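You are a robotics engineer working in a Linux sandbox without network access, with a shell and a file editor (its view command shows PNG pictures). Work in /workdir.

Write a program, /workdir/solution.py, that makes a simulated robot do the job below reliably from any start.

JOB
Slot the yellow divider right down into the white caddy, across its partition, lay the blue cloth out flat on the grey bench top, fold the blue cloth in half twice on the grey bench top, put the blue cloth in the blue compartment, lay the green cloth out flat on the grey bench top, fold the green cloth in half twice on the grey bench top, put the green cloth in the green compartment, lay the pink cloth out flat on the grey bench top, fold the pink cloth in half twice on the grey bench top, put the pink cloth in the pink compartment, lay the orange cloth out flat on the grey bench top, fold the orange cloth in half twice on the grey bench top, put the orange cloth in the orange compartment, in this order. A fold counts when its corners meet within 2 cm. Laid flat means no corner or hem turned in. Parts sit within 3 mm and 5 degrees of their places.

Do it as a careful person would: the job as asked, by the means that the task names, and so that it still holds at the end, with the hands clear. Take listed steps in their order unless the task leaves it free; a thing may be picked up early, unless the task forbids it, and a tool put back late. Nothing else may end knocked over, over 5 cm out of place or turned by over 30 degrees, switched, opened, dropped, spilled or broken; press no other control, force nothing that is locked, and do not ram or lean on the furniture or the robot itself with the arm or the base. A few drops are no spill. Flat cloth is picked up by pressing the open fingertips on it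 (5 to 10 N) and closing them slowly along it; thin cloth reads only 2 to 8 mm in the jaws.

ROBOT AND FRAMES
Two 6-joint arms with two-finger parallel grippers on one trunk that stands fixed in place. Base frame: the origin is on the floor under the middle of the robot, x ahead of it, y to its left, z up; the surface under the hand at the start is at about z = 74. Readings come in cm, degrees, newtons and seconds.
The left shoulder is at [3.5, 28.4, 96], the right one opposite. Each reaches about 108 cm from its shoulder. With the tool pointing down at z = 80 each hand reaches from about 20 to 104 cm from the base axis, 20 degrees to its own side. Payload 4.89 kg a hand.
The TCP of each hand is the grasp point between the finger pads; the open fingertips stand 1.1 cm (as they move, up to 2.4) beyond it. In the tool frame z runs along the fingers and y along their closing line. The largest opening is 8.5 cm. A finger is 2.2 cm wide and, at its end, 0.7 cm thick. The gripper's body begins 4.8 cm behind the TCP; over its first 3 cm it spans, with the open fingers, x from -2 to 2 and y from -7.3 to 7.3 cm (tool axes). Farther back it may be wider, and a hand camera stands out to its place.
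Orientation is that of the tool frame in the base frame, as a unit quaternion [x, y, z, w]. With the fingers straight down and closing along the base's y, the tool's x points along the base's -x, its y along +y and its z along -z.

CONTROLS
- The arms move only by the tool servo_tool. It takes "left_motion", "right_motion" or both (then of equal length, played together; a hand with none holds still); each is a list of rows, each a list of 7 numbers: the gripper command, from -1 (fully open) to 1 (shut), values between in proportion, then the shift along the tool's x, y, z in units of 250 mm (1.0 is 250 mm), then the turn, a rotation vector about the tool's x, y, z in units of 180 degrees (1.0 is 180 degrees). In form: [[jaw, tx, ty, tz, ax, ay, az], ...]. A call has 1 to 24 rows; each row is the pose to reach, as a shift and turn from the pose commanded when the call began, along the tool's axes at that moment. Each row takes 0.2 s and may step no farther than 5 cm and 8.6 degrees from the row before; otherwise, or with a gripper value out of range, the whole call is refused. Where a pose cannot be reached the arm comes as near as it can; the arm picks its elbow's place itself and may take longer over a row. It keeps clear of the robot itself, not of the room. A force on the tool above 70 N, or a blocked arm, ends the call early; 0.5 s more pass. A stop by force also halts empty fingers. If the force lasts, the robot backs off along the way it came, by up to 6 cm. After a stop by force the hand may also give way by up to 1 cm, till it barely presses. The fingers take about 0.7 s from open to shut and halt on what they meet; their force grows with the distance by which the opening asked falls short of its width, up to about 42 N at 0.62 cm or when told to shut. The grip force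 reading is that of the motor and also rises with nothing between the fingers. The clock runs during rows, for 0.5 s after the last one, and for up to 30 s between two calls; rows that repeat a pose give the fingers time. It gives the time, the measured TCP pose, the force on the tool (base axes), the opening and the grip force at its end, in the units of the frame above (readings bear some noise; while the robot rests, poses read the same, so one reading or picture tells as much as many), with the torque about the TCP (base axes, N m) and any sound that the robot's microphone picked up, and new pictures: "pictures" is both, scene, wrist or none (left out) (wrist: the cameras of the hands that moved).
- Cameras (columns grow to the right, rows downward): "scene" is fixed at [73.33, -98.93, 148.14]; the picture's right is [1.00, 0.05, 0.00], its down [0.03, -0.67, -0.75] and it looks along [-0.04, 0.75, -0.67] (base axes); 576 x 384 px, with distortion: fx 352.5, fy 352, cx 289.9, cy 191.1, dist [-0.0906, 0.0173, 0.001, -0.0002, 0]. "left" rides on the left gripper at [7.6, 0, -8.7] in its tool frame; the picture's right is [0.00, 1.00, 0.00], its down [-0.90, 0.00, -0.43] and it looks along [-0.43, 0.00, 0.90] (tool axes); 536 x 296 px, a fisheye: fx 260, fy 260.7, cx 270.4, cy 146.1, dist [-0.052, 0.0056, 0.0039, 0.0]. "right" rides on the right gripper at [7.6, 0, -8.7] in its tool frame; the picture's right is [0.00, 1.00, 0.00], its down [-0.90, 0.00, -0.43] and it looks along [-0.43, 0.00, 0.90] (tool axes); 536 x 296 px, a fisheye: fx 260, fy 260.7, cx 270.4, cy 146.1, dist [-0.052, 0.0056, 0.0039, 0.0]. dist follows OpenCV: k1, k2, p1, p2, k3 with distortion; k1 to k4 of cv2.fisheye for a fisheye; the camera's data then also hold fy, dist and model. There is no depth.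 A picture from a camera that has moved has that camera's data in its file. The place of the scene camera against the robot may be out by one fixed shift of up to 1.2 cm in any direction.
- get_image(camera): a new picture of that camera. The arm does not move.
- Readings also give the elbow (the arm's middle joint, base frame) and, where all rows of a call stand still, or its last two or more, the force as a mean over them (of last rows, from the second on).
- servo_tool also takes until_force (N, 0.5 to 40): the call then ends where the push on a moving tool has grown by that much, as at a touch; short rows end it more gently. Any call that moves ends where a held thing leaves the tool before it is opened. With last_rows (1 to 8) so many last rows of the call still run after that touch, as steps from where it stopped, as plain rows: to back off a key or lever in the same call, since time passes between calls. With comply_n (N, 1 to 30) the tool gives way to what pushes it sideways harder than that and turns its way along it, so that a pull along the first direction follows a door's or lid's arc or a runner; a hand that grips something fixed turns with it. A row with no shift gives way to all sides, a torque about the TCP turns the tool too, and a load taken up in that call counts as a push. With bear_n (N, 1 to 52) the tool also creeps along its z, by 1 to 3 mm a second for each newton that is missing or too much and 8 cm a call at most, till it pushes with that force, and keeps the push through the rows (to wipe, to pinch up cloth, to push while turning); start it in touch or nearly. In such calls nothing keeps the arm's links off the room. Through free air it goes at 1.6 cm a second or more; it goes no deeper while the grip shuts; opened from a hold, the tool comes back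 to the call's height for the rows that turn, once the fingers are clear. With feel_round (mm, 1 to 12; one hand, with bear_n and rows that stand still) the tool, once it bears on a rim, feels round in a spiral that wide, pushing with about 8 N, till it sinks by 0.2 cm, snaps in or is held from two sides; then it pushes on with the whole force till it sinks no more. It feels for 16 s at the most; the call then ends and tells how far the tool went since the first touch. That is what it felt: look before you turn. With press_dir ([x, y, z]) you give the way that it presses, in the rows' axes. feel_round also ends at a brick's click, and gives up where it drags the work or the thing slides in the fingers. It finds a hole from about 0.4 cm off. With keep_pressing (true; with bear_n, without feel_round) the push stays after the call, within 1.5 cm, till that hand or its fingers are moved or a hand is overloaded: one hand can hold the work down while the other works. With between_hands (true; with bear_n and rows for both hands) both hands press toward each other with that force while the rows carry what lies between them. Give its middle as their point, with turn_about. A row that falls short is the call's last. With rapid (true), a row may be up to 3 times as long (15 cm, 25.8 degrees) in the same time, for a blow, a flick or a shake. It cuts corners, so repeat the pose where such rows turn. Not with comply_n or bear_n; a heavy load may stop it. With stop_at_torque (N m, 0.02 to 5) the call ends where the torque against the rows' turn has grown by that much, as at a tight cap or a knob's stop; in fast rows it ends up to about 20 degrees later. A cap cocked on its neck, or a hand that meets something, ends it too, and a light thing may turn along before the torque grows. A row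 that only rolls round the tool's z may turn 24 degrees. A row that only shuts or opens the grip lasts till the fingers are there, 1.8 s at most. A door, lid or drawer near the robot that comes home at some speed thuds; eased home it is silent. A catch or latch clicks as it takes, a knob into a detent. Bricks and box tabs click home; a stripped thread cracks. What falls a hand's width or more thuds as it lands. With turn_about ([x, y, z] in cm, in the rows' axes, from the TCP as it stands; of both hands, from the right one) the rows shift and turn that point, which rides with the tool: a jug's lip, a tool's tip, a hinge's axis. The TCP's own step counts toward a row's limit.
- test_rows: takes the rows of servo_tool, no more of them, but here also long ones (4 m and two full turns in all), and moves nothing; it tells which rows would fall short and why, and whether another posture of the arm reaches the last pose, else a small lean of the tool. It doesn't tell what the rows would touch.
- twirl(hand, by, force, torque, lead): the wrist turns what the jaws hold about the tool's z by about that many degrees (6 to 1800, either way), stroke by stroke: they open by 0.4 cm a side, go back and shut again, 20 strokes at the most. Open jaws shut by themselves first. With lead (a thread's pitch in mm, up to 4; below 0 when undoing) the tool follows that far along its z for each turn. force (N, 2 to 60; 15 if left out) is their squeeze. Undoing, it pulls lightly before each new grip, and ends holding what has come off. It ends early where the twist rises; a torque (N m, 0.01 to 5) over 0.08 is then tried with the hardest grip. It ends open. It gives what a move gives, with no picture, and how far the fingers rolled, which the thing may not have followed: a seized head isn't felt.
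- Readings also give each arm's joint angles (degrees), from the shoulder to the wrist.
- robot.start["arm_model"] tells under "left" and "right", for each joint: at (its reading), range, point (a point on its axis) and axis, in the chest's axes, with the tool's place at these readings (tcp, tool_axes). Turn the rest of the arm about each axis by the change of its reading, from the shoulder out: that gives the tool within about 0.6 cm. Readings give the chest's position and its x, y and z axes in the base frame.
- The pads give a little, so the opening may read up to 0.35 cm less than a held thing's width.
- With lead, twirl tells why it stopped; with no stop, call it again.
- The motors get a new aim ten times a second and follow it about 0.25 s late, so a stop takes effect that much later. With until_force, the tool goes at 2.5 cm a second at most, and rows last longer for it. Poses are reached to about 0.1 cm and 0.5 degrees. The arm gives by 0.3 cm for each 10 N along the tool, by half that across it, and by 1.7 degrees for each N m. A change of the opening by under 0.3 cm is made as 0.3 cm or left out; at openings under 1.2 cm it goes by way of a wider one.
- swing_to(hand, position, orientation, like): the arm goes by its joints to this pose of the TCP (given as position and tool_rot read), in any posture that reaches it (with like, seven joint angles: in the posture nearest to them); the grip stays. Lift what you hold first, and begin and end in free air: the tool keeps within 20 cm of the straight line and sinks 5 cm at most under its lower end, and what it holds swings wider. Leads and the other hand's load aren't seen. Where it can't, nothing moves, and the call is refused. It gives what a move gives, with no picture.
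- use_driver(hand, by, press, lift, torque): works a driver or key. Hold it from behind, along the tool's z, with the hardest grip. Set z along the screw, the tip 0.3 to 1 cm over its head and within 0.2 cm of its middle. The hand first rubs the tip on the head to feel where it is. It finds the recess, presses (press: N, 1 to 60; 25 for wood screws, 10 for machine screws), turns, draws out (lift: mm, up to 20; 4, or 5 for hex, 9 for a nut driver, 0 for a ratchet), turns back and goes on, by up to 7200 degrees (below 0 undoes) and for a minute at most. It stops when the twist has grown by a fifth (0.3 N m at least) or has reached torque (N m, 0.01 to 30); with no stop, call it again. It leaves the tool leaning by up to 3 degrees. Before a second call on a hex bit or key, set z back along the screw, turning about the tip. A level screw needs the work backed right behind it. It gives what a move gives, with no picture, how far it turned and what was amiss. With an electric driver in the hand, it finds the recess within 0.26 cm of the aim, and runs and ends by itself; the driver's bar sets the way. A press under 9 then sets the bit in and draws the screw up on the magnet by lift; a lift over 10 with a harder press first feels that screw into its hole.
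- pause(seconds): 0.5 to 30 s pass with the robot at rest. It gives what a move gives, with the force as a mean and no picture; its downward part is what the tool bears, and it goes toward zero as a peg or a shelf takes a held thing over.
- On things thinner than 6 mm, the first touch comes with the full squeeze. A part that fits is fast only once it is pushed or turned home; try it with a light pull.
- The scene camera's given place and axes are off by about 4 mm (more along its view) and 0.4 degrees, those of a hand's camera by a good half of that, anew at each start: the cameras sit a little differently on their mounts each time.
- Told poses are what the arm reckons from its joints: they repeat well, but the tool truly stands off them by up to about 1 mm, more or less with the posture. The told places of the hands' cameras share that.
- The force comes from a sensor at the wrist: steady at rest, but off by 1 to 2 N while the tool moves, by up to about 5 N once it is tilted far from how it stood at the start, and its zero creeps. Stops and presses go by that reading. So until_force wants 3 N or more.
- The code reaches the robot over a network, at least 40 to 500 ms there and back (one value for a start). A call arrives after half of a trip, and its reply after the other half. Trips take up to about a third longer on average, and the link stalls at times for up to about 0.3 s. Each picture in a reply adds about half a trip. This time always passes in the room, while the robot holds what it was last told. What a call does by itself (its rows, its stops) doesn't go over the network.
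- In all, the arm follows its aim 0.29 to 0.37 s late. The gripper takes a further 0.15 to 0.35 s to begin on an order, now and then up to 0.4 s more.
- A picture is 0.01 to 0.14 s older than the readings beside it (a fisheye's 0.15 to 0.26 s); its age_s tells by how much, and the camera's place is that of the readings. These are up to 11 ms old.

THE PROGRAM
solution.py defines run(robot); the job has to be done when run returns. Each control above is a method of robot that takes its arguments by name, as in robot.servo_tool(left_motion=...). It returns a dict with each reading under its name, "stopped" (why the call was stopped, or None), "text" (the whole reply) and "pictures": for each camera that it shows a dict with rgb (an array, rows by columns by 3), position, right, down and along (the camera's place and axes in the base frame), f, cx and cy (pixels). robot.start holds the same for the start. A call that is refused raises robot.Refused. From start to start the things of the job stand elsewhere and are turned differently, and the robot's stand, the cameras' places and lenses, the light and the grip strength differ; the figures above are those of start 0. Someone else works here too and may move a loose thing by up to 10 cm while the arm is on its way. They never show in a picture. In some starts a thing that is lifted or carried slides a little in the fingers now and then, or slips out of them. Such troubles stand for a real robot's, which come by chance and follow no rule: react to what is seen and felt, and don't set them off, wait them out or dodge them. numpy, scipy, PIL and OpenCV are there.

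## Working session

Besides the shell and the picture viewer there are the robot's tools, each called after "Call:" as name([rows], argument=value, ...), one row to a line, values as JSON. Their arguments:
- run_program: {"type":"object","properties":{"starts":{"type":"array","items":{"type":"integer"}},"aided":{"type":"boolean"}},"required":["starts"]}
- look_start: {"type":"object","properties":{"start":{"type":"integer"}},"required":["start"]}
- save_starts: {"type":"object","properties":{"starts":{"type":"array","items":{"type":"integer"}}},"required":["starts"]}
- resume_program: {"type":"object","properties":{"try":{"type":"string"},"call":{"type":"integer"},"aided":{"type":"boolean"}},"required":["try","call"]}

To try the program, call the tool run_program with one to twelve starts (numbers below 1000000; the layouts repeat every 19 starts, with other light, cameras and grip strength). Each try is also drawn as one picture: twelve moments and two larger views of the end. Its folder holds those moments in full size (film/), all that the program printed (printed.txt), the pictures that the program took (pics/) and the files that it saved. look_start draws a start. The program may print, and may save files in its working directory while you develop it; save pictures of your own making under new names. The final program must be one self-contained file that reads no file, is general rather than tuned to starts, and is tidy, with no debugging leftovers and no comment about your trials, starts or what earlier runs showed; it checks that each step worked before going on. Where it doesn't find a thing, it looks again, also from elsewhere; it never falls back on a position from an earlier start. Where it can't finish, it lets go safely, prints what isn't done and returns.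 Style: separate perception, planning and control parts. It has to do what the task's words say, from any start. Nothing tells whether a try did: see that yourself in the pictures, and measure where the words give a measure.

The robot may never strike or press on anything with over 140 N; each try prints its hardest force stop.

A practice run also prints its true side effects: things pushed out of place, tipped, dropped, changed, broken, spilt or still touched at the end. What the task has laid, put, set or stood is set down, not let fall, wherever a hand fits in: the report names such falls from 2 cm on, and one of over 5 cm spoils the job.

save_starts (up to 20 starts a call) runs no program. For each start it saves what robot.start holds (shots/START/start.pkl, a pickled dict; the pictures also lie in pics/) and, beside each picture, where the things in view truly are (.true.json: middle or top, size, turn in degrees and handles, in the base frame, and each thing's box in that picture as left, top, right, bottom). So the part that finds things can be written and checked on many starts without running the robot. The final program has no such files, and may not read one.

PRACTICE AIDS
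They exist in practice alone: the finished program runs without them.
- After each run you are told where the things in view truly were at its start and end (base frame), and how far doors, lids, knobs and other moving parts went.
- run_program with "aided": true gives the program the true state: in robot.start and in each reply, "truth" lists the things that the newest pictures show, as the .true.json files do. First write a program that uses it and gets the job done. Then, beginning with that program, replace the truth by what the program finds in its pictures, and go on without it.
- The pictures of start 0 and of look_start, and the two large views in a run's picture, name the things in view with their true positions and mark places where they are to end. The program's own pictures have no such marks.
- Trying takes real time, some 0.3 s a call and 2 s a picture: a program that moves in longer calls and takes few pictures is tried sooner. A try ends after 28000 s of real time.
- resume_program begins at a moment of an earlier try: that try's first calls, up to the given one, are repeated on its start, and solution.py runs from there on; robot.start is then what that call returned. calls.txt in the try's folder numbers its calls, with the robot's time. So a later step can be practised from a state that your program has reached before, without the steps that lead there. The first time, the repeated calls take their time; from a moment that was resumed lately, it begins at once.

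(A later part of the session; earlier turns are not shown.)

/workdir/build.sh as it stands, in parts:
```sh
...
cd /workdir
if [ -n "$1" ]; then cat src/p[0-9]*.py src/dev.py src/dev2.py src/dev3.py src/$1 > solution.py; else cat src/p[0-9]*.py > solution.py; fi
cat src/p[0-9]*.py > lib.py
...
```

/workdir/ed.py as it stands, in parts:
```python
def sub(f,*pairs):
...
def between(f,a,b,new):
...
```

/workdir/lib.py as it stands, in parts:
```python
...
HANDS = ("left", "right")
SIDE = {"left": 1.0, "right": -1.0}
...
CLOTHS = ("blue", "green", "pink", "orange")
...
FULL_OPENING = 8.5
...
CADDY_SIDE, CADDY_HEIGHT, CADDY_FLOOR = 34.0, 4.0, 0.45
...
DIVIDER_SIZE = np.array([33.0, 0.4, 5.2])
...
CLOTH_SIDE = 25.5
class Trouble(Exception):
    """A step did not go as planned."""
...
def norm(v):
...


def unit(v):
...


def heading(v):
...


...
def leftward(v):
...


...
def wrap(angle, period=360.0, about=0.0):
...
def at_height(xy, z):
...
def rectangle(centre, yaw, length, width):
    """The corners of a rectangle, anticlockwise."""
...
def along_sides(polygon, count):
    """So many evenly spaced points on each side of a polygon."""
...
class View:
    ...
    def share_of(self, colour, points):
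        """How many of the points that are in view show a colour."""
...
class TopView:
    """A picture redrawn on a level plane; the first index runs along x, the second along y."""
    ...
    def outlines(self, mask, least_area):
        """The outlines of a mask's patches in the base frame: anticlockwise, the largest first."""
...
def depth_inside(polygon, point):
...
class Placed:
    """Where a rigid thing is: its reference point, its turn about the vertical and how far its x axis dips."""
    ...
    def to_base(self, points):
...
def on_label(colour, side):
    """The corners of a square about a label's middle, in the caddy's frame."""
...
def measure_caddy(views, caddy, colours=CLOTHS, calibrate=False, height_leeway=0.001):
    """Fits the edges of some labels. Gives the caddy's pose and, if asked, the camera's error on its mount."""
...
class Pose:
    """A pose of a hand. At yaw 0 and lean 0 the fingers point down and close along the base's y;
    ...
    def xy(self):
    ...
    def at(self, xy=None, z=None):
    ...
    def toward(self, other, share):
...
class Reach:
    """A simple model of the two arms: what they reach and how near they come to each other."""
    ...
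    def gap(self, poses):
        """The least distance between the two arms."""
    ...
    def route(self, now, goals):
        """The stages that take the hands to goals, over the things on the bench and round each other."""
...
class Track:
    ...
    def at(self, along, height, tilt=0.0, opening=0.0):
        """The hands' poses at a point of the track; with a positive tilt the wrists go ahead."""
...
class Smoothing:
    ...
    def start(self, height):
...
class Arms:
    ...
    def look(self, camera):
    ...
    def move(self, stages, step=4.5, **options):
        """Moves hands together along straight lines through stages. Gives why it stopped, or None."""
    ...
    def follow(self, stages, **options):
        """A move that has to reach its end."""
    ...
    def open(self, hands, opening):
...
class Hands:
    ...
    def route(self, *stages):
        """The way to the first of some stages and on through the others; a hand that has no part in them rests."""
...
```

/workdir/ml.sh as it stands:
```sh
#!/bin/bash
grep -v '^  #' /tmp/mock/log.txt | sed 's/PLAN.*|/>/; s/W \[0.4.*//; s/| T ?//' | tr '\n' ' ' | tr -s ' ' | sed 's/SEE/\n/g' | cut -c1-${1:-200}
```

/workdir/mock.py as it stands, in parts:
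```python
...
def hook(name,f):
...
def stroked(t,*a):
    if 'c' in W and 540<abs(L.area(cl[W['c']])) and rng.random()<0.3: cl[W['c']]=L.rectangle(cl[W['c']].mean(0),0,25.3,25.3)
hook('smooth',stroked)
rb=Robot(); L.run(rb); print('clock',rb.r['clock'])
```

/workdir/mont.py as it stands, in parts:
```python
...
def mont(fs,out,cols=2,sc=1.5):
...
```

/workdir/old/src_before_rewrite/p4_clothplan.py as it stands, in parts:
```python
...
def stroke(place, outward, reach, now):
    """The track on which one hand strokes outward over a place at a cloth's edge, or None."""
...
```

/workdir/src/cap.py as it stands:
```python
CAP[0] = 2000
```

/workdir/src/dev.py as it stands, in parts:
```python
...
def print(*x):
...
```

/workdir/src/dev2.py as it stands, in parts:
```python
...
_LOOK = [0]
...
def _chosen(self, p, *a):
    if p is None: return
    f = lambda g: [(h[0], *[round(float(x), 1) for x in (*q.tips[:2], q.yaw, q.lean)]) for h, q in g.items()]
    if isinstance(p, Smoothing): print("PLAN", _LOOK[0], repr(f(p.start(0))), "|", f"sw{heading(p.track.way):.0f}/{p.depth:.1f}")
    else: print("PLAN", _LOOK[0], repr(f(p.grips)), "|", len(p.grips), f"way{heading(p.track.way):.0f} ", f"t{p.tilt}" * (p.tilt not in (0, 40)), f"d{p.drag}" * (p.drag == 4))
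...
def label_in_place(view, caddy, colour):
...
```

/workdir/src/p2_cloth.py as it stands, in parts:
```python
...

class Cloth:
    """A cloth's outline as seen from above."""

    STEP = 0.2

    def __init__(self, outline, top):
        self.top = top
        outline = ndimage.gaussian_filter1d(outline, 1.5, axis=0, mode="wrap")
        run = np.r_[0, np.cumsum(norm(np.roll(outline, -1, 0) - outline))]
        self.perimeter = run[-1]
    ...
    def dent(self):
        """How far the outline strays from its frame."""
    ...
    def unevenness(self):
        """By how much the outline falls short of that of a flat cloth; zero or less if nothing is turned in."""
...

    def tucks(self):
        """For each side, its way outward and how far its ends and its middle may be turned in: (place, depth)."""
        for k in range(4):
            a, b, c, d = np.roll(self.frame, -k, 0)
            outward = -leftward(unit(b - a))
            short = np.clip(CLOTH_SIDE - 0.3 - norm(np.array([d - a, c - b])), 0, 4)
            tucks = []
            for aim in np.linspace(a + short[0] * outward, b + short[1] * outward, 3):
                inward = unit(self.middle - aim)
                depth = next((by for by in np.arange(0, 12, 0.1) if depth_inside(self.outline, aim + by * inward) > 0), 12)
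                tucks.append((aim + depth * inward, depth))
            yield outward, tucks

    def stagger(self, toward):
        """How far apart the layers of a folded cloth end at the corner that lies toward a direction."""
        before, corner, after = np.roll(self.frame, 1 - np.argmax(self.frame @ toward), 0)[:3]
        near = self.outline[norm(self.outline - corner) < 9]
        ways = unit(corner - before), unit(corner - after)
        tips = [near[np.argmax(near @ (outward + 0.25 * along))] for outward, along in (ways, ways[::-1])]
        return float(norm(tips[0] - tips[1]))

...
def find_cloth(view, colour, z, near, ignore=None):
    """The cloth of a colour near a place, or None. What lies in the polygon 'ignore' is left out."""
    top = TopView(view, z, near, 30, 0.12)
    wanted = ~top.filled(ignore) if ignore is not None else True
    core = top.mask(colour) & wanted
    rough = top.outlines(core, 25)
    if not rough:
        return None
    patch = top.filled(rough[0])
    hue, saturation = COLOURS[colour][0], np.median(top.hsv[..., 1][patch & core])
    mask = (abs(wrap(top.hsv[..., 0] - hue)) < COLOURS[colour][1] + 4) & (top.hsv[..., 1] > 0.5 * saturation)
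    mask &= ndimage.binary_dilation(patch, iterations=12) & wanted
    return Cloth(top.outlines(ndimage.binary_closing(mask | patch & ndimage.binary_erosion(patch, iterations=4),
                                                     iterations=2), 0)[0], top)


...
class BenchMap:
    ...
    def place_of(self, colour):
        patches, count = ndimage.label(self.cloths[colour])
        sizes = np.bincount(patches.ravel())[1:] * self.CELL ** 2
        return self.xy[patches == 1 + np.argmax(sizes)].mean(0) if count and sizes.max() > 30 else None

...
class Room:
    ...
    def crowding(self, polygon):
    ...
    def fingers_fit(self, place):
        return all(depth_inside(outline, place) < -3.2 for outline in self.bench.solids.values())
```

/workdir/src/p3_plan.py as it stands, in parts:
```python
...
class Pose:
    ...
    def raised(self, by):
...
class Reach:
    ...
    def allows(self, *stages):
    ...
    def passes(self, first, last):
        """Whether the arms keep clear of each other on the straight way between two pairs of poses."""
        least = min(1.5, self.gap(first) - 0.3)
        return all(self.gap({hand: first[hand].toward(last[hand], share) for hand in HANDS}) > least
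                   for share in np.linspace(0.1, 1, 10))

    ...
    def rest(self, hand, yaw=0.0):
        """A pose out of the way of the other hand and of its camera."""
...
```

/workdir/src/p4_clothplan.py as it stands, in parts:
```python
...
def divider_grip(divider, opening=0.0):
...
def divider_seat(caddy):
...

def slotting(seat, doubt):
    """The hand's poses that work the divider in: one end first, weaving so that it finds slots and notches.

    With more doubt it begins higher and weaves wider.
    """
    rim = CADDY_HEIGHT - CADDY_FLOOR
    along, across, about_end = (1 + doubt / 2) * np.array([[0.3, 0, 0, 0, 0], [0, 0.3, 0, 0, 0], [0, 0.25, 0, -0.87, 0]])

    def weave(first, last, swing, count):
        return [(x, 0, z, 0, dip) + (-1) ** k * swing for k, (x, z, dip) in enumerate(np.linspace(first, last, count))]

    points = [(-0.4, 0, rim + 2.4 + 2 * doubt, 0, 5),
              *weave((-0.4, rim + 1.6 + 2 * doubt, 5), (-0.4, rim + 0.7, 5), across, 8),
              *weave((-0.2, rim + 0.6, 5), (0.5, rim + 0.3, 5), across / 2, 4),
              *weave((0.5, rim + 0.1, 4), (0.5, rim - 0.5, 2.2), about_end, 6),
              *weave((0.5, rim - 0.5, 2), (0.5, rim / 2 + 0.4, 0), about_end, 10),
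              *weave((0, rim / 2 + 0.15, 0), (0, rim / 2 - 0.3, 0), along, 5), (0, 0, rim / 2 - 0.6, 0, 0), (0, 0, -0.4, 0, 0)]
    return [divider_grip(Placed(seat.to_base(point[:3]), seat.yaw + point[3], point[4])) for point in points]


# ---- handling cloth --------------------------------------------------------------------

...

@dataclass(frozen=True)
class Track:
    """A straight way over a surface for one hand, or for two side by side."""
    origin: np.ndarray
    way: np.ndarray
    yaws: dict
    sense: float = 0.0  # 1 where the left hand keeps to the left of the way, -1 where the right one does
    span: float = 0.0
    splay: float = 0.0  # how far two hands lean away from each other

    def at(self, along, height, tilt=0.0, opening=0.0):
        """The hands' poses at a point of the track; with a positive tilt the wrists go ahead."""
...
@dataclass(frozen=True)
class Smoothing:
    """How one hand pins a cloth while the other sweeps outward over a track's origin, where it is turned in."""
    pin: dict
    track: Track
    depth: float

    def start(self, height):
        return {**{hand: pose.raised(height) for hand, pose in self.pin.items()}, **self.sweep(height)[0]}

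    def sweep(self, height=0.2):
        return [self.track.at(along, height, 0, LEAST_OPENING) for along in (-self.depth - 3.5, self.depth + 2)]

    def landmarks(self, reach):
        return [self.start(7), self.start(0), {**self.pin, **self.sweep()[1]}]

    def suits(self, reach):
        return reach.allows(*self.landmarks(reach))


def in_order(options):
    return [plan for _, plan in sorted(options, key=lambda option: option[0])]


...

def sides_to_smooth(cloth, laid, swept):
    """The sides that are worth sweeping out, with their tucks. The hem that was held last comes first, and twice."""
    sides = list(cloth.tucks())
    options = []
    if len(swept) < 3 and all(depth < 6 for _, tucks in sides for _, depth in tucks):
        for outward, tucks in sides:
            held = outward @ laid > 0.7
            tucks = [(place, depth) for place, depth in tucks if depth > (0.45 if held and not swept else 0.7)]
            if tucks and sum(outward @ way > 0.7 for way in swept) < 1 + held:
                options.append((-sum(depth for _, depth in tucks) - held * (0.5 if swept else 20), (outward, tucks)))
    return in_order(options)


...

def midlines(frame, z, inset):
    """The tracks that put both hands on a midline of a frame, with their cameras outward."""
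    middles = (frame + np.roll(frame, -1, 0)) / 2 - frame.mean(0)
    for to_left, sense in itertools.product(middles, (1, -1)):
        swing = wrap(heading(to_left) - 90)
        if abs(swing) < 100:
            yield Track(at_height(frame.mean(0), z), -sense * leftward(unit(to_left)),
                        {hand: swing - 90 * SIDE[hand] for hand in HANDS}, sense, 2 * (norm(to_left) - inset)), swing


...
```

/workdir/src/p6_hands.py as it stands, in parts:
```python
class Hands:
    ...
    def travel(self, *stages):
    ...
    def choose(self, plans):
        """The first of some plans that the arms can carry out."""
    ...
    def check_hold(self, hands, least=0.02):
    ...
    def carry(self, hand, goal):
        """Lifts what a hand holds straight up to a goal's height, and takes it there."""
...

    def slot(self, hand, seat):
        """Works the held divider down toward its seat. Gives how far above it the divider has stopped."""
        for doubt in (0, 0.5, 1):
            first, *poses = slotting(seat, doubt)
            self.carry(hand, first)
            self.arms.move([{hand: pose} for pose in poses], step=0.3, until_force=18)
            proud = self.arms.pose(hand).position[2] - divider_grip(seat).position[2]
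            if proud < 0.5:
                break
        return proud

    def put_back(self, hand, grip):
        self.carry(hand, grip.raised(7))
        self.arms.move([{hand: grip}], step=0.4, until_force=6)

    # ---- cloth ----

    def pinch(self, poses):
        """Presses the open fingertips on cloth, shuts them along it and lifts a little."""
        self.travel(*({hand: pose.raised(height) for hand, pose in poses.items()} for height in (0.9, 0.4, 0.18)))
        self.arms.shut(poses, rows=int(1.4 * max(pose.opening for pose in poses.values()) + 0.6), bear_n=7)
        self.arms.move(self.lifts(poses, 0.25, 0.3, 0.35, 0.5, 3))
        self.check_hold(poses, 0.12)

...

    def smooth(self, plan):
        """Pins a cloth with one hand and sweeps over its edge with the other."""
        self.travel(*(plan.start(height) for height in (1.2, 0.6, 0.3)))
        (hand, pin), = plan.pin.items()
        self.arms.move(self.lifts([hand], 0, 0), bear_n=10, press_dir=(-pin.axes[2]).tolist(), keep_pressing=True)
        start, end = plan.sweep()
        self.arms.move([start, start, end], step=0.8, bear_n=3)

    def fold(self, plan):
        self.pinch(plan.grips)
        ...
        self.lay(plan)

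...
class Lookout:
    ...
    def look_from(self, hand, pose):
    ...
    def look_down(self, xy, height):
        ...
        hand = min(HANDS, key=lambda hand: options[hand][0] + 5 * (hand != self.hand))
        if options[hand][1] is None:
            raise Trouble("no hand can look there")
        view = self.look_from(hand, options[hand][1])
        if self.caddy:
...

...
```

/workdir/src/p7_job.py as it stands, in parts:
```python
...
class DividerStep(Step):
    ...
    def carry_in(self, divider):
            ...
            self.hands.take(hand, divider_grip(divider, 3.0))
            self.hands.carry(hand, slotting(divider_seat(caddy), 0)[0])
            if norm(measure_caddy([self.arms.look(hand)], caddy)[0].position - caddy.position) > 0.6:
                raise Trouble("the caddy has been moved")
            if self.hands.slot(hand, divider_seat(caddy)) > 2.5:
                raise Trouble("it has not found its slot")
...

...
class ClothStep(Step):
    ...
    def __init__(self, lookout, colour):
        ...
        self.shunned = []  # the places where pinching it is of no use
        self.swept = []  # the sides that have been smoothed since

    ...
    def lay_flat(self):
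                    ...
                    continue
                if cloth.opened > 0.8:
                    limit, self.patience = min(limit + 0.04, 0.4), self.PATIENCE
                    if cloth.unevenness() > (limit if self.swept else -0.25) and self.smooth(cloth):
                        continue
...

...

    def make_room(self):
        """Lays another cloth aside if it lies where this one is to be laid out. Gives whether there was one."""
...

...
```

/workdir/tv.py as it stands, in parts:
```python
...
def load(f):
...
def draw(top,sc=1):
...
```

View /workdir/v/a.png

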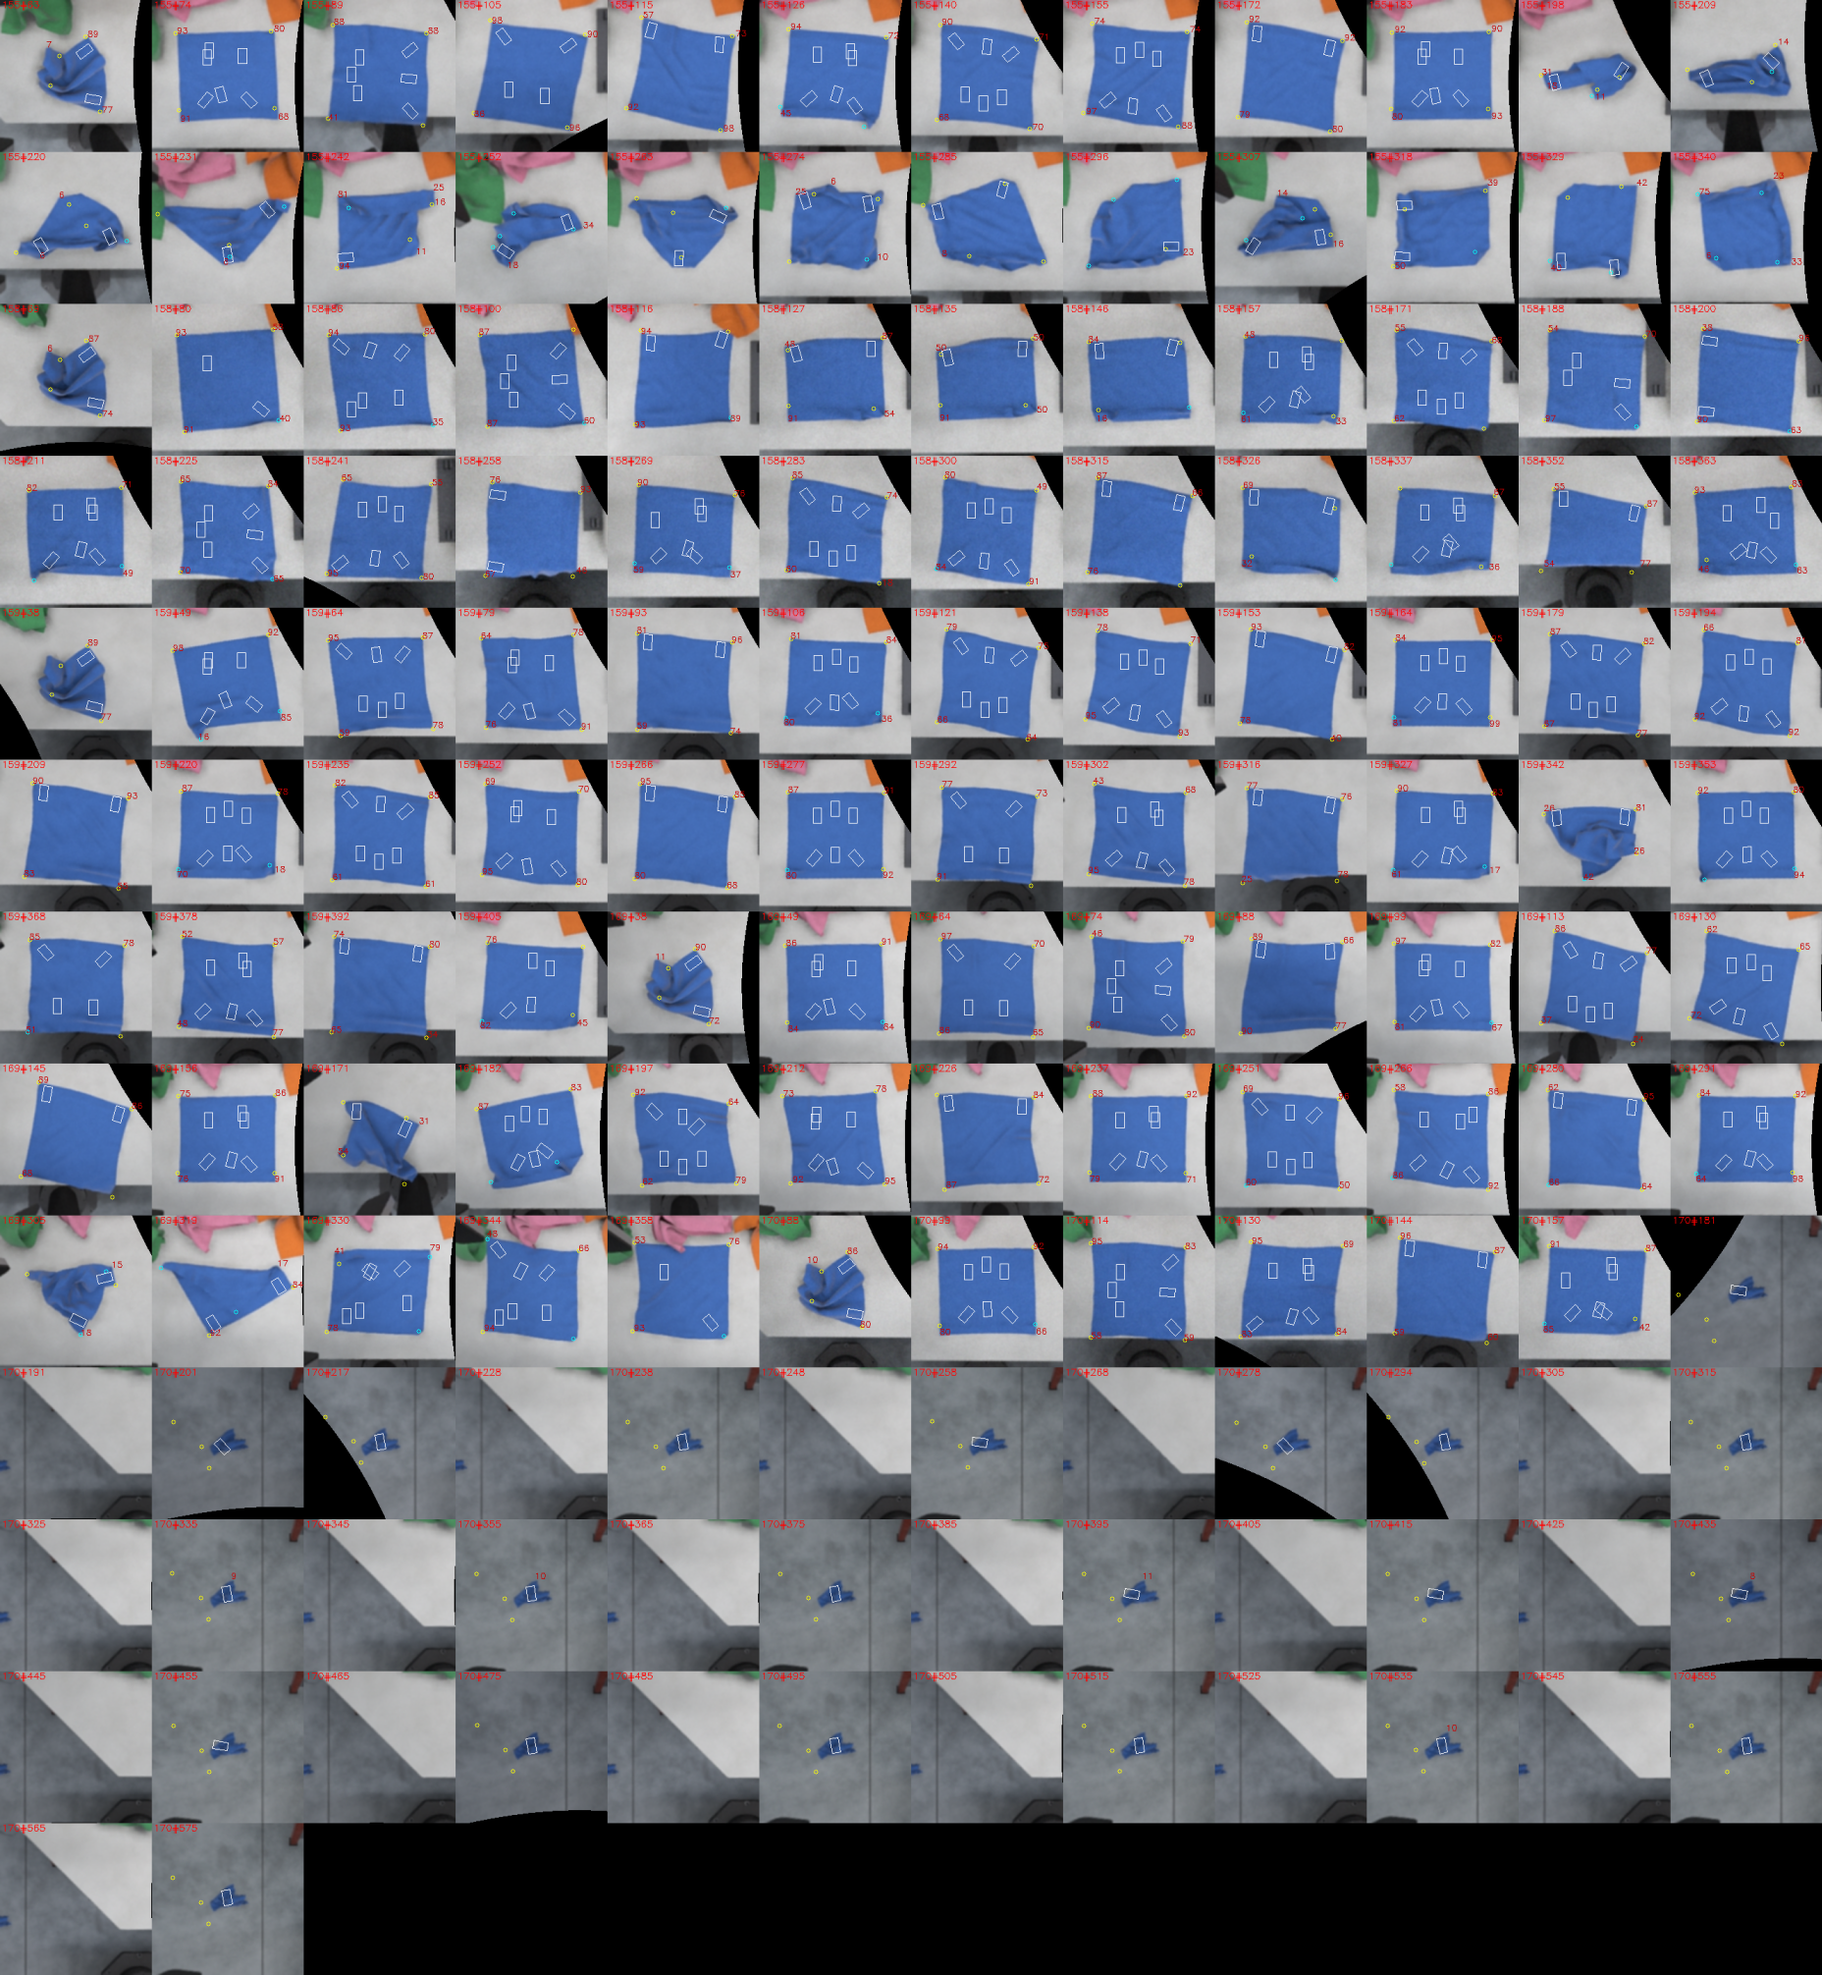

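```bash
cd /workdir && cat > lg.sh <<'EOF'
#!/bin/bash
awk -v a=$2 -v b=$3 '{n=substr($1,2)+0} /^  #/ && n>=a && n<=b && $2!="test"' runs/$1/log.txt | sed 's/ [0-9]*s t=/ /; s/[a-z_]*>\([a-z_]\)/\1/g; s/ g[0-9.]*//g; s/, / /g' | cut -c1-${4:-170}
EOF
chmod +x lg.sh; for s in 022_start152 022_start155 022_start159 022_start170 015_start133 015_start134 015_start144; do echo == $s $(grep -m1 "SLOT" runs/$s/log.txt); grep "[> ]slot |" runs/$s/log.txt | head -10 | sed 's/.*| r//; s/, / /g; s/ w.* g[0-9.]*//; s/>> .*row \([0-9]*\).*/STOP\1\n/' | tr -d '\n' | sed 's/STOP[0-9]*/&\n/g'; echo; done | grep .; python3 - <<'EOF'
from tv import *
T=[]
for f in sorted(glob.glob('runs/022_start152/v00*.pkl')):
    x=load(f)
    if 'survey' in x['who'] and x['cam']=='right' and len(T)<8 or 'feel_in' in x['who'] and len(T)<10:
        if x['view'].position[2]>110 and len(T)<8: continue
        c=x['truth']['white cloth caddy']['centre']
        for dx in(-16,0):
            top=TopView(x['view'],78,np.array(c)+[dx,0,0],3,0.03); T.append(draw(top)[0])
mont(T,'v/a.png',10,1)
EOF
```

```text
== 022_start152 VAR SLOT 1.35 111.3
 [61.89 -42.44 83.73] F[-0.1 0.0 -0.7] [62.69 -42.47 82.31] F[0.2 2.1 -0.1] [62.45 -42.25 81.36] F[-2.0 0.1 11.1] [62.38 -42.21 80.74] F[0.3 0.4 -1.4]ot"] [61.97 -42.3 83.71] F[-0.6 0.2 -0.8] [62.75 -41.86 82.63] F[0.4 -2.6 0.7] [62.6 -41.84 81.64] F[0.0 -1.9 -0.2] [62.39 -42.16 80.6] F[0.9 -1.2 0.8] [62.18 -42.15 80.63] F[1.1 -0.9 0.7]ot"] [61.98 -42.38 84.37] F[0.0 0.1 -1.3]
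== 022_start155 VAR SLOT 0.18 108.4
 [46.79 -42.3 83.61] F[0.0 1.0 -0.8] [47.55 -42.18 82.36] F[0.0 2.0 -1.2] [47.24 -42.07 80.94] F[-1.5 -0.9 0.3] [47.09 -41.99 79.44] F[0.4 -0.1 0.7]ot"]
== 022_start159 VAR SLOT 0.07 59.2
 [67.11 -42.24 83.72] F[0.0 0.6 -0.5] [67.92 -42.15 82.34] F[0.0 1.9 -0.2] [67.54 -42.03 81.06] F[-1.7 -0.2 -0.3] [67.43 -41.92 79.38] F[-2.5 0.1 11.9]
== 022_start170 VAR SLOT 0.09 162.4
 [66.84 -52.2 83.7] F[-0.1 0.4 -1.0] [67.63 -52.16 82.3] F[-0.3 2.5 0.0] [67.33 -51.98 80.95] F[-2.1 0.3 -0.5] [67.19 -51.92 79.37] F[-1.3 0.7 9.9]
== 015_start133 VAR SLOT [ 0.01 -0.01 0.6 ]
 [62.66 -41.64 82.78] F[0.3 -1.3 -0.8] [62.2 -41.82 81.09] F[2.2 -0.2 -0.7] [62.26 -41.87 79.46] F[-2.7 0.6 11.9]
== 015_start134 VAR SLOT [-0.02 -0.01 0.48]
 [62.48 -36.89 82.87] F[-2.8 -0.8 1.6] [62.0 -36.92 81.04] F[2.3 -0.4 0.2] [62.02 -37.03 79.35] F[-2.4 0.4 11.8]
== 015_start144 VAR SLOT [-0.05 -0.04 0.48]
 [62.81 -46.65 82.85] F[-0.9 -2.3 0.0] [62.32 -46.85 81.14] F[2.4 0.6 0.1] [62.31 -46.95 79.37] F[-3.2 1.1 12.7]
```

View /workdir/v/a.png

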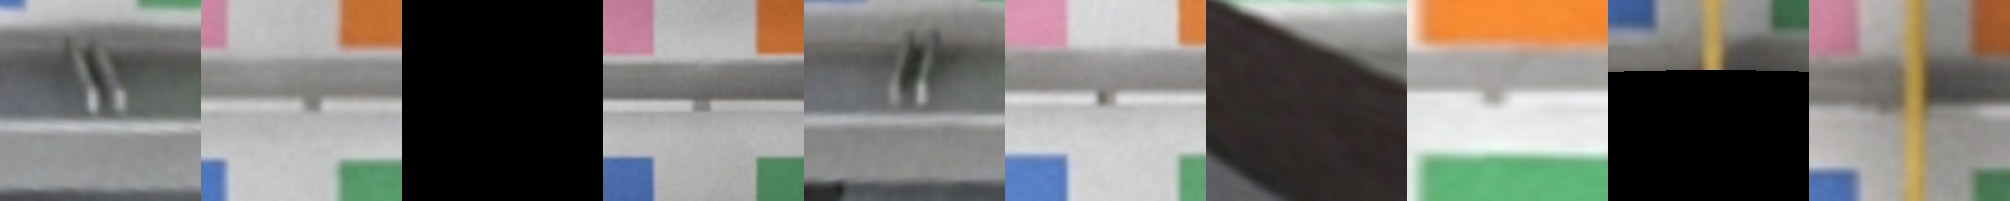

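```bash
cd /workdir && grep -H "divider needs" runs/022_*/log.txt | cut -c1-150; grep -B3 -A1 "divider needs" runs/022_start170/log.txt | cut -c1-170 | head -12;  grep -B4 "divider needs" runs/022_start152/log.txt | cut -c1-170; grep -h -B2 "passed its limit" runs/022_start170/log.txt | cut -c1-250; grep -h "needs another" runs/022_*/log.txt | sed 's/[0-9]\+/N/g' | cut -c1-130 | sort | uniq -c
```

```text
runs/022_start152/log.txt:The divider needs another go: stopped in row 5 (right hand): the held thing left the tool; the commanded pose is now the mea
runs/022_start155/log.txt:The divider needs another go: the pictures of a thing disagree.
runs/022_start170/log.txt:The divider needs another go: the pictures of a thing disagree.
runs/022_start170/log.txt:The divider needs another go: the pictures of a thing disagree.
  #21 45s t=43.0 carry_in>put_back>carry>follow | r [67.1, -30.91, 86.75] F[0.0, 0.4, -1.1] w0.4 g31.6
  #22 51s t=47.4 do>carry_in>put_back | r [67.22, -30.95, 79.71] F[-0.2, -0.1, 0.3] w0.4 g31.6
  #23 53s t=49.0 do>carry_in>open | r [67.22, -30.95, 79.71] F[-0.05, 0.05, 0.18] w3.0 g0.0
The divider needs another go: the pictures of a thing disagree.
  #24 56s t=51.8 feel_in_slot>see_caddy>look_down>look_from | r [74.34, -51.84, 105.61] F[-1.42, 0.26, 0.23] w8.51 g0.1
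--
  #46 107s t=93.5 carry_in>put_back>carry>follow | r [67.13, -30.82, 86.66] F[0.5, 0.5, -1.1] w0.4 g31.0
  #47 115s t=97.9 do>carry_in>put_back | r [67.19, -30.83, 79.58] F[-0.5, 1.0, -0.2] w0.4 g31.1
  #48 118s t=99.7 do>carry_in>open | r [67.18, -30.82, 79.58] F[-0.64, 0.73, -0.14] w3.0 g0.1
The divider needs another go: the pictures of a thing disagree.
  #49 121s t=102.6 feel_in_slot>see_caddy>look_down>look_from | r [74.15, -51.87, 105.74] F[-0.67, 0.2, 0.69] w8.48 g0.0
  #81 265s t=240.8 do>carry_in>take>follow | r [63.92, -42.37, 81.29] F[0.0, 0.2, 0.0] w3.04 g0.0
  #82 268s t=243.3 do>carry_in>take>shut | r [63.92, -42.38, 81.3] F[-0.14, 0.3, -0.01] w0.41 g19.7
  #83 270s t=244.8 do>carry_in>carry>follow | r [63.42, -42.43, 85.4] F[0.1, 0.3, -0.3] w0.0 g17.5 >> ['stopped in row 5 (right hand): the held thing left the tool; the c
  #84 272s t=246.3 do>carry_in>open | r [63.42, -42.43, 85.4] F[0.26, 0.33, -0.37] w2.99 g0.0
The divider needs another go: stopped in row 5 (right hand): the held thing left the tool; the commanded pose is now the measured one.
  #168 672s t=387.9 do>lay_flat>smooth>smooth | l [68.56, 7.36, 76.54] F[-0.75, 0.31, 8.23] w1.45 g0.0
  #169 684s t=392.9 do>lay_flat>smooth>smooth | r [50.79, -13.84, 76.57] F[11.5, 17.0, 2.9] w1.68 g8.8
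  #170 691s t=395.4 see_cloth>look_down>look_from | l [57.64, 26.48, 93.71] F[0.1, -0.3, -0.5] w6.17 g0.0 | r [55.82, -2.44, 96.56] F[0.1, 1.2, 0.3] w6.17 g0.0 >> ['stops so far: 1, the hardest at 77 N', 'stopped in row 10 (right hand): the force on 
     14 The blue cloth needs another go: it would not lie flat.
     20 The blue cloth needs another go: no hand can look there.
      1 The blue cloth needs another go: stopped in row N (left hand): the force on the tool passed its limit at N N (the readings are fro
     41 The blue cloth needs another go: the fingers hold nothing.
      1 The divider needs another go: stopped in row N (right hand): the held thing left the tool; the commanded pose is now the measured 
      3 The divider needs another go: the pictures of a thing disagree.
```

```bash
cd /workdir && sed -n '296,297p' runs/022_start152/calls.txt | cut -c1-300; grep "^PLAN 287" runs/022_start152/log.txt; python3 - <<'EOF'
from tv import *
st=pickle.load(open('shots/0/start.pkl','rb')); R=Reach(st)
import ast
P=[ast.literal_eval(l.split(' ',2)[2].split('|')[0]) for l in open('runs/022_start152/log.txt') if l.startswith('PLAN 287')]
mk=lambda p:{dict(l='left',r='right')[h]:Pose(np.array([x,y,83.3]),yaw,lean,1.4) for h,x,y,yaw,lean in p}
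a,b=mk(P[1]),mk(P[2]); a['left']=a['left'].at([44.87,5.46])
print([round(R.gap({h:a[h].toward(b[h],s) for h in HANDS}),1) for s in np.linspace(0,1,11)])
print([{h:(p.xy.round(),round(p.yaw)) for h,p in s.items()} for s in R.route(a,b)])
for f in sorted(glob.glob('runs/022_*/v00*.pkl')):
    x=load(f)
    if x['who'].endswith('carry_in>look'):
        c=x['truth']['white cloth caddy']['centre']; cad=Placed(at_height(c,74.4),0)
        print([round(float(x['view'].share_of(k,cad.to_base(along_sides(on_label(k,11.4),10)))),2) for k in CLOTHS],end=' ')
EOF
```

```text
296 771.4 s test_rows
297 774.0 s servo_tool
PLAN 287 [('r', 65.7, 0.1, 90.0, 0.0), ('l', 52.8, 11.7, -131.9, 0.0)] | sw138/1.7
PLAN 287 [('r', 67.6, 0.8, 90.0, 12.0), ('l', 53.8, 3.6, -101.6, 0.0)] | sw168/1.8
PLAN 287 [('l', 66.0, 9.1, -90.0, 0.0), ('r', 51.0, -2.9, 128.7, 0.0)] | sw-141/1.5
[8.8, 6.8, 5.3, 4.4, 2.5, 0.8, 0.4, 1.4, 3.2, 4.6, 6.0]
[{'right': (array([68.,  1.]), 90), 'left': (array([45.,  5.]), -102)}, {'right': (array([68.,  1.]), 90), 'left': (array([46., 50.]), -102)}, {'left': (array([46., 50.]), -102), 'right': (array([51., -3.]), 129)}, {'left': (array([66.,  9.]), -90), 'right': (array([51., -3.]), 129)}, {'left': (array([66.,  9.]), -90), 'right': (array([51., -3.]), 129)}]
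[1.0, 1.0, 0.42, 0.42] [1.0, 1.0, 0.42, 0.42] [1.0, 1.0, 0.42, 0.45] [1.0, 1.0, 0.42, 0.4] [1.0, 1.0, 0.42, 0.4] [1.0, 1.0, 0.45, 0.45] [1.0, 1.0, 0.42, 0.47] [1.0, 1.0, 0.42, 0.53] [1.0, 1.0, 0.42, 0.4] [1.0, 1.0, 0.45, 0.47] [1.0, 1.0, 0.45, 0.47] [1.0, 1.0, 0.45, 0.47] 
```

```bash
cd /workdir && cat > /tmp/ed6.py <<'EOF'
from ed import *
sub('src/p3_plan.py',('least = min(1.5, self.gap(first) - 0.3)','least = min(3.3, self.gap(first), max(self.gap(last), 1.5)) - 0.3'))
between('src/p2_cloth.py','    def tucks(self):','    def stagger','''    def hems(self):
        for k in range(4):
            a, b, c, d = np.roll(self.frame, -k, 0)
            yield Hem(np.array([a, b]), -leftward(unit(b - a)), np.clip(CLOTH_SIDE - 0.3 - norm([d - a, c - b]), 0, 4),
                      np.array([max(-depth_inside(self.outline, end), 0) for end in (a, b)]))

''')
sub('src/p2_cloth.py',('''class Cloth:
''','''@dataclass
class Hem:
    """A side of a cloth that lies nearly flat."""
    ends: np.ndarray
    outward: np.ndarray
    short: np.ndarray  # at either end, how much of the cloth's length is missing between this side and the opposite one
    nicks: np.ndarray  # at either end, how much of the corner is missing


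class Cloth:
'''),
('''        return all(depth_inside(outline, place) < -3.2 for outline in self.bench.solids.values())''',
'''        return (self.crowding(rectangle(place, 0, 8, 8)) < 110
                and all(depth_inside(outline, place) < -3.2 for outline in self.bench.solids.values()))'''),
('rough = top.outlines(core, 25)','rough = top.outlines(core, 45)'),('sizes.max() > 30','sizes.max() > 60'))
between('src/p4_clothplan.py','def slotting(','# ---- handling cloth','''def slotting(seat):
    """The hand's poses that work the divider in, weaving so that it finds its way: first the far end into its slot,
    then the near end, then the notch over the partition."""
    rim = CADDY_HEIGHT - CADDY_FLOOR
    along, across, about_end = np.array([[1, 0, 0, 0, 0], [0, 1, 0, 0, 0], [0, 0.5, 0, -np.degrees(1 / DIVIDER_SIZE[0]), 0]])

    def weave(first, last, way, swings):
        return [(x, 0, z, 0, dip) + swing * way for (x, z, dip), swing in zip(np.linspace(first, last, len(swings)), swings)]

    points = [(-0.3, 0, rim + 1.8, 0, 3.5),
              *weave((-0.3, rim + 1.05, 3.5), (-0.3, rim + 0.4, 3.5), across, [0.25, -0.25] * 3),
              *weave((-0.15, rim + 0.2, 3.5), (0.5, rim - 0.8, 3.5), across, [0.25, -0.25] * 3 + [0.17, -0.12, 0.07, 0]),
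              *weave((0.5, rim - 0.8, 3), (0.65, rim - 0.8, -0.3), about_end, 0.6 * np.sin(np.linspace(0, 4 * np.pi, 33))),
              *weave((0.3, rim / 2 + 0.15, 0), (0.3, rim / 2 - 0.6, 0), along, [0.3, -0.3] * 3 + [0]), (0.3, 0, -0.4, 0, 0)]
    return [divider_grip(Placed(seat.to_base(point[:3]), seat.yaw + point[3], point[4])) for point in points]


''')
between('src/p4_clothplan.py','class Smoothing:','def in_order','''class Stroking:
    """How each hand turns out a piece of hem: one finger holds the cloth at a track's origin, the other pushes on."""
    tracks: list

    def at(self, height, tilt, opening):
        return {hand: pose for track in self.tracks
                for hand, pose in track.at(0.6 * (opening - 1.5), height, tilt, opening).items()}

    def approach(self):
        return [self.at(1.2, 0, 1.5), self.at(0.7, -3.5, 1.5), self.at(0.2, -3.5, 1.5)]

    def push(self):
        return [self.at(0.2, -3.5, opening) for opening in (1.5, *np.linspace(1.5, FULL_OPENING, 10), FULL_OPENING)]

    def landmarks(self, reach):
        return [self.at(7, 0, 1.5), self.at(0, 0, 1.5), self.at(0, 0, FULL_OPENING)]

    def suits(self, reach):
        return reach.allows(*self.landmarks(reach))


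''')
between('src/p4_clothplan.py','def sides_to_smooth(','def midlines(','''def hems_to_stroke(cloth, laid, stroked):
    """The near and the far hem, as far as they are worth stroking out; the one that was held last comes first."""
    options = []
    for hem in cloth.hems():
        times = sum(hem.outward @ way > 0.7 for way in stroked)
        need = max(hem.nicks + hem.short * (1 if hem.outward @ laid > 0 else 0.7))
        if abs(hem.outward[0]) > 0.7 and times < 2 and len(stroked) < 3 and (need > 0.6 or not stroked):
            options.append((0.5 * times - need if stroked else -hem.outward @ laid, hem))
    return in_order(options)


def strokings(hem, z):
    """The ways to stroke out both ends of a hem; where a corner is missing, the stroke turns toward it."""
    for share in (1, 0):
        tracks = []
        for hand, k in zip(HANDS, np.argsort(-hem.ends[:, 1])):
            inward = unit(hem.ends[1 - k] - hem.ends[k])
            fan = share * np.clip((hem.nicks[k] - 0.4) / (hem.short[k] + 0.5), 0, 0.8)
            way = unit(hem.outward - fan * inward)
            back = np.clip(hem.short[k] + 2 * hem.nicks[k] + 1 + fan, 4.6 + fan, 9)
            origin = hem.ends[k] + 2.1 * (1 - fan) * inward - back * way
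            tracks.append(Track(at_height(origin, z), way, {hand: wrap(heading(way) + 90, 180, -90 * SIDE[hand])}))
        yield Stroking(tracks)


''')
between('src/p6_hands.py','    def slot(self','    # ---- cloth ----','''    def slot(self, hand, seat):
        """Works the held divider down toward its seat. Gives how far above it the divider has stopped."""
        self.arms.move([{hand: pose} for pose in slotting(seat)], step=0.3, until_force=18)
        self.check_hold([hand])
        return self.arms.pose(hand).position[2] - divider_grip(seat).position[2]

    def put_back(self, hand, grip):
        self.carry(hand, grip.raised(7))
        self.arms.move([{hand: grip}], step=0.4, until_force=8)

''')
between('src/p6_hands.py','    def smooth(self','    def fold(','''    def stroke(self, plan):
        self.travel(*plan.approach())
        self.arms.follow(plan.push(), bear_n=5)

''')
sub('src/p6_hands.py',('''        if options[hand][1] is None:
            raise Trouble("no hand can look there")
        view = self.look_from(hand, options[hand][1])''','''        view = self.look_from(hand, options[hand][1] or self.reach.rest(hand))'''))
sub('src/p7_job.py',('''            self.hands.carry(hand, slotting(divider_seat(caddy), 0)[0])
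            if norm(measure_caddy([self.arms.look(hand)], caddy)[0].position - caddy.position) > 0.6:
''','''            self.hands.carry(hand, slotting(divider_seat(caddy))[0])
            view = self.arms.look(hand)
            if sum(label_in_place(view, caddy, colour) for colour in CLOTHS) < 2:
'''),('divider_seat(caddy)) > 2.5:','divider_seat(caddy)) > 0.6:'),
('''                if cloth.opened > 0.8:
                    limit, self.patience = min(limit + 0.04, 0.4), self.PATIENCE
                    if cloth.unevenness() > (limit if self.swept else -0.25) and self.smooth(cloth):''',
'''                if cloth.opened > 0.8 or cloth.opened > 0.66 and cloth.dent() < 2.5:
                    limit, self.patience = min(limit + 0.04, 0.4), self.PATIENCE
                    if cloth.unevenness() > (limit if self.stroked else -0.25) and self.stroke(cloth):'''),
('the sides that have been smoothed since','the hems that have been stroked out since'))
between('src/p7_job.py','    def smooth(self','    def make_room','''    def stroke(self, cloth):
        """Strokes out the hem that needs it most. Gives whether there was one to be tried."""
        hems = hems_to_stroke(cloth, self.laid, self.stroked)
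        if hems:
            self.stroked.append(hems[0].outward)
            self.hands.stroke(self.hands.choose(strokings(hems[0], self.reach.bench_z)))
        return bool(hems)

''')
sub('src/p7_job.py',('self.swept','self.stroked'))
sub('src/dev2.py',('''if isinstance(p, Smoothing): print("PLAN", _LOOK[0], repr(f(p.start(0))), "|", f"sw{heading(p.track.way):.0f}/{p.depth:.1f}")''','''if isinstance(p, Stroking): print("PLAN", _LOOK[0], repr(f(p.at(0, 0, 1.5))), "|", "st" + "/".join(f"{heading(t.way):.0f}" for t in p.tracks))'''))
sub('mock.py',("hook('smooth'","hook('stroke'"),('rng.random()<0.3:','rng.random()<0.5:'))
EOF
PYTHONPATH=. python3 /tmp/ed6.py; echo "CAP[0] = 1800" > src/cap.py; ./build.sh cap.py;  for s in 13 3 17; do python3 mock.py $s; grep -v '^  #' /tmp/mock/log.txt | grep -i "another go\|giving\|done\|error" | sort | uniq -c; done; ./ml.sh 150 | head -12
```

```text
clock 639.4
      1 The job is done.
clock 618.4
      1 The job is done.
clock 541.0
      1 The job is done.
L1.00 L1.00 L1.00 L1.00 VAR SLOT -0.4 58.8 FELT (array([ 54. , -47. , 77.07]), 0.0) 
 37 blue 0.15 | t89 0.32 > 2 way0 SPAN 23 
 48 blue 0.15 | t119 u1.82 > st0/-0 
 53 blue 0.15 | t130 u-0.72 > 2 way105 t35 
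 63 blue 0.4 | t153 [25.1 12.6 25.1 12.6] d0.2 E-0.92 > 2 way180 
 73 blue 0.7 | t176 [12.4 12.5 12.4 12.5] d0.2 E-0.69 st0.4 > 1 way-180 L1.00 
 85 blue 1.0 | E-1.21 
 87 green 0.15 | t201 0.32 > 2 way0 SPAN 23 
 98 green 0.15 | t231 u1.82 > st0/-0 
 103 green 0.15 | t242 u-0.70 > 2 way-120 t35 
 113 green 0.4 | t264 [25.1 12.6 25.1 12.5] d0.2 E-0.94 > 2 way180 
 123 green 0.7 | t286 [12.4 12.4 12.4 12.4] d0.2 E-0.73 st0.4 > 1 way-180 L1.00 
```

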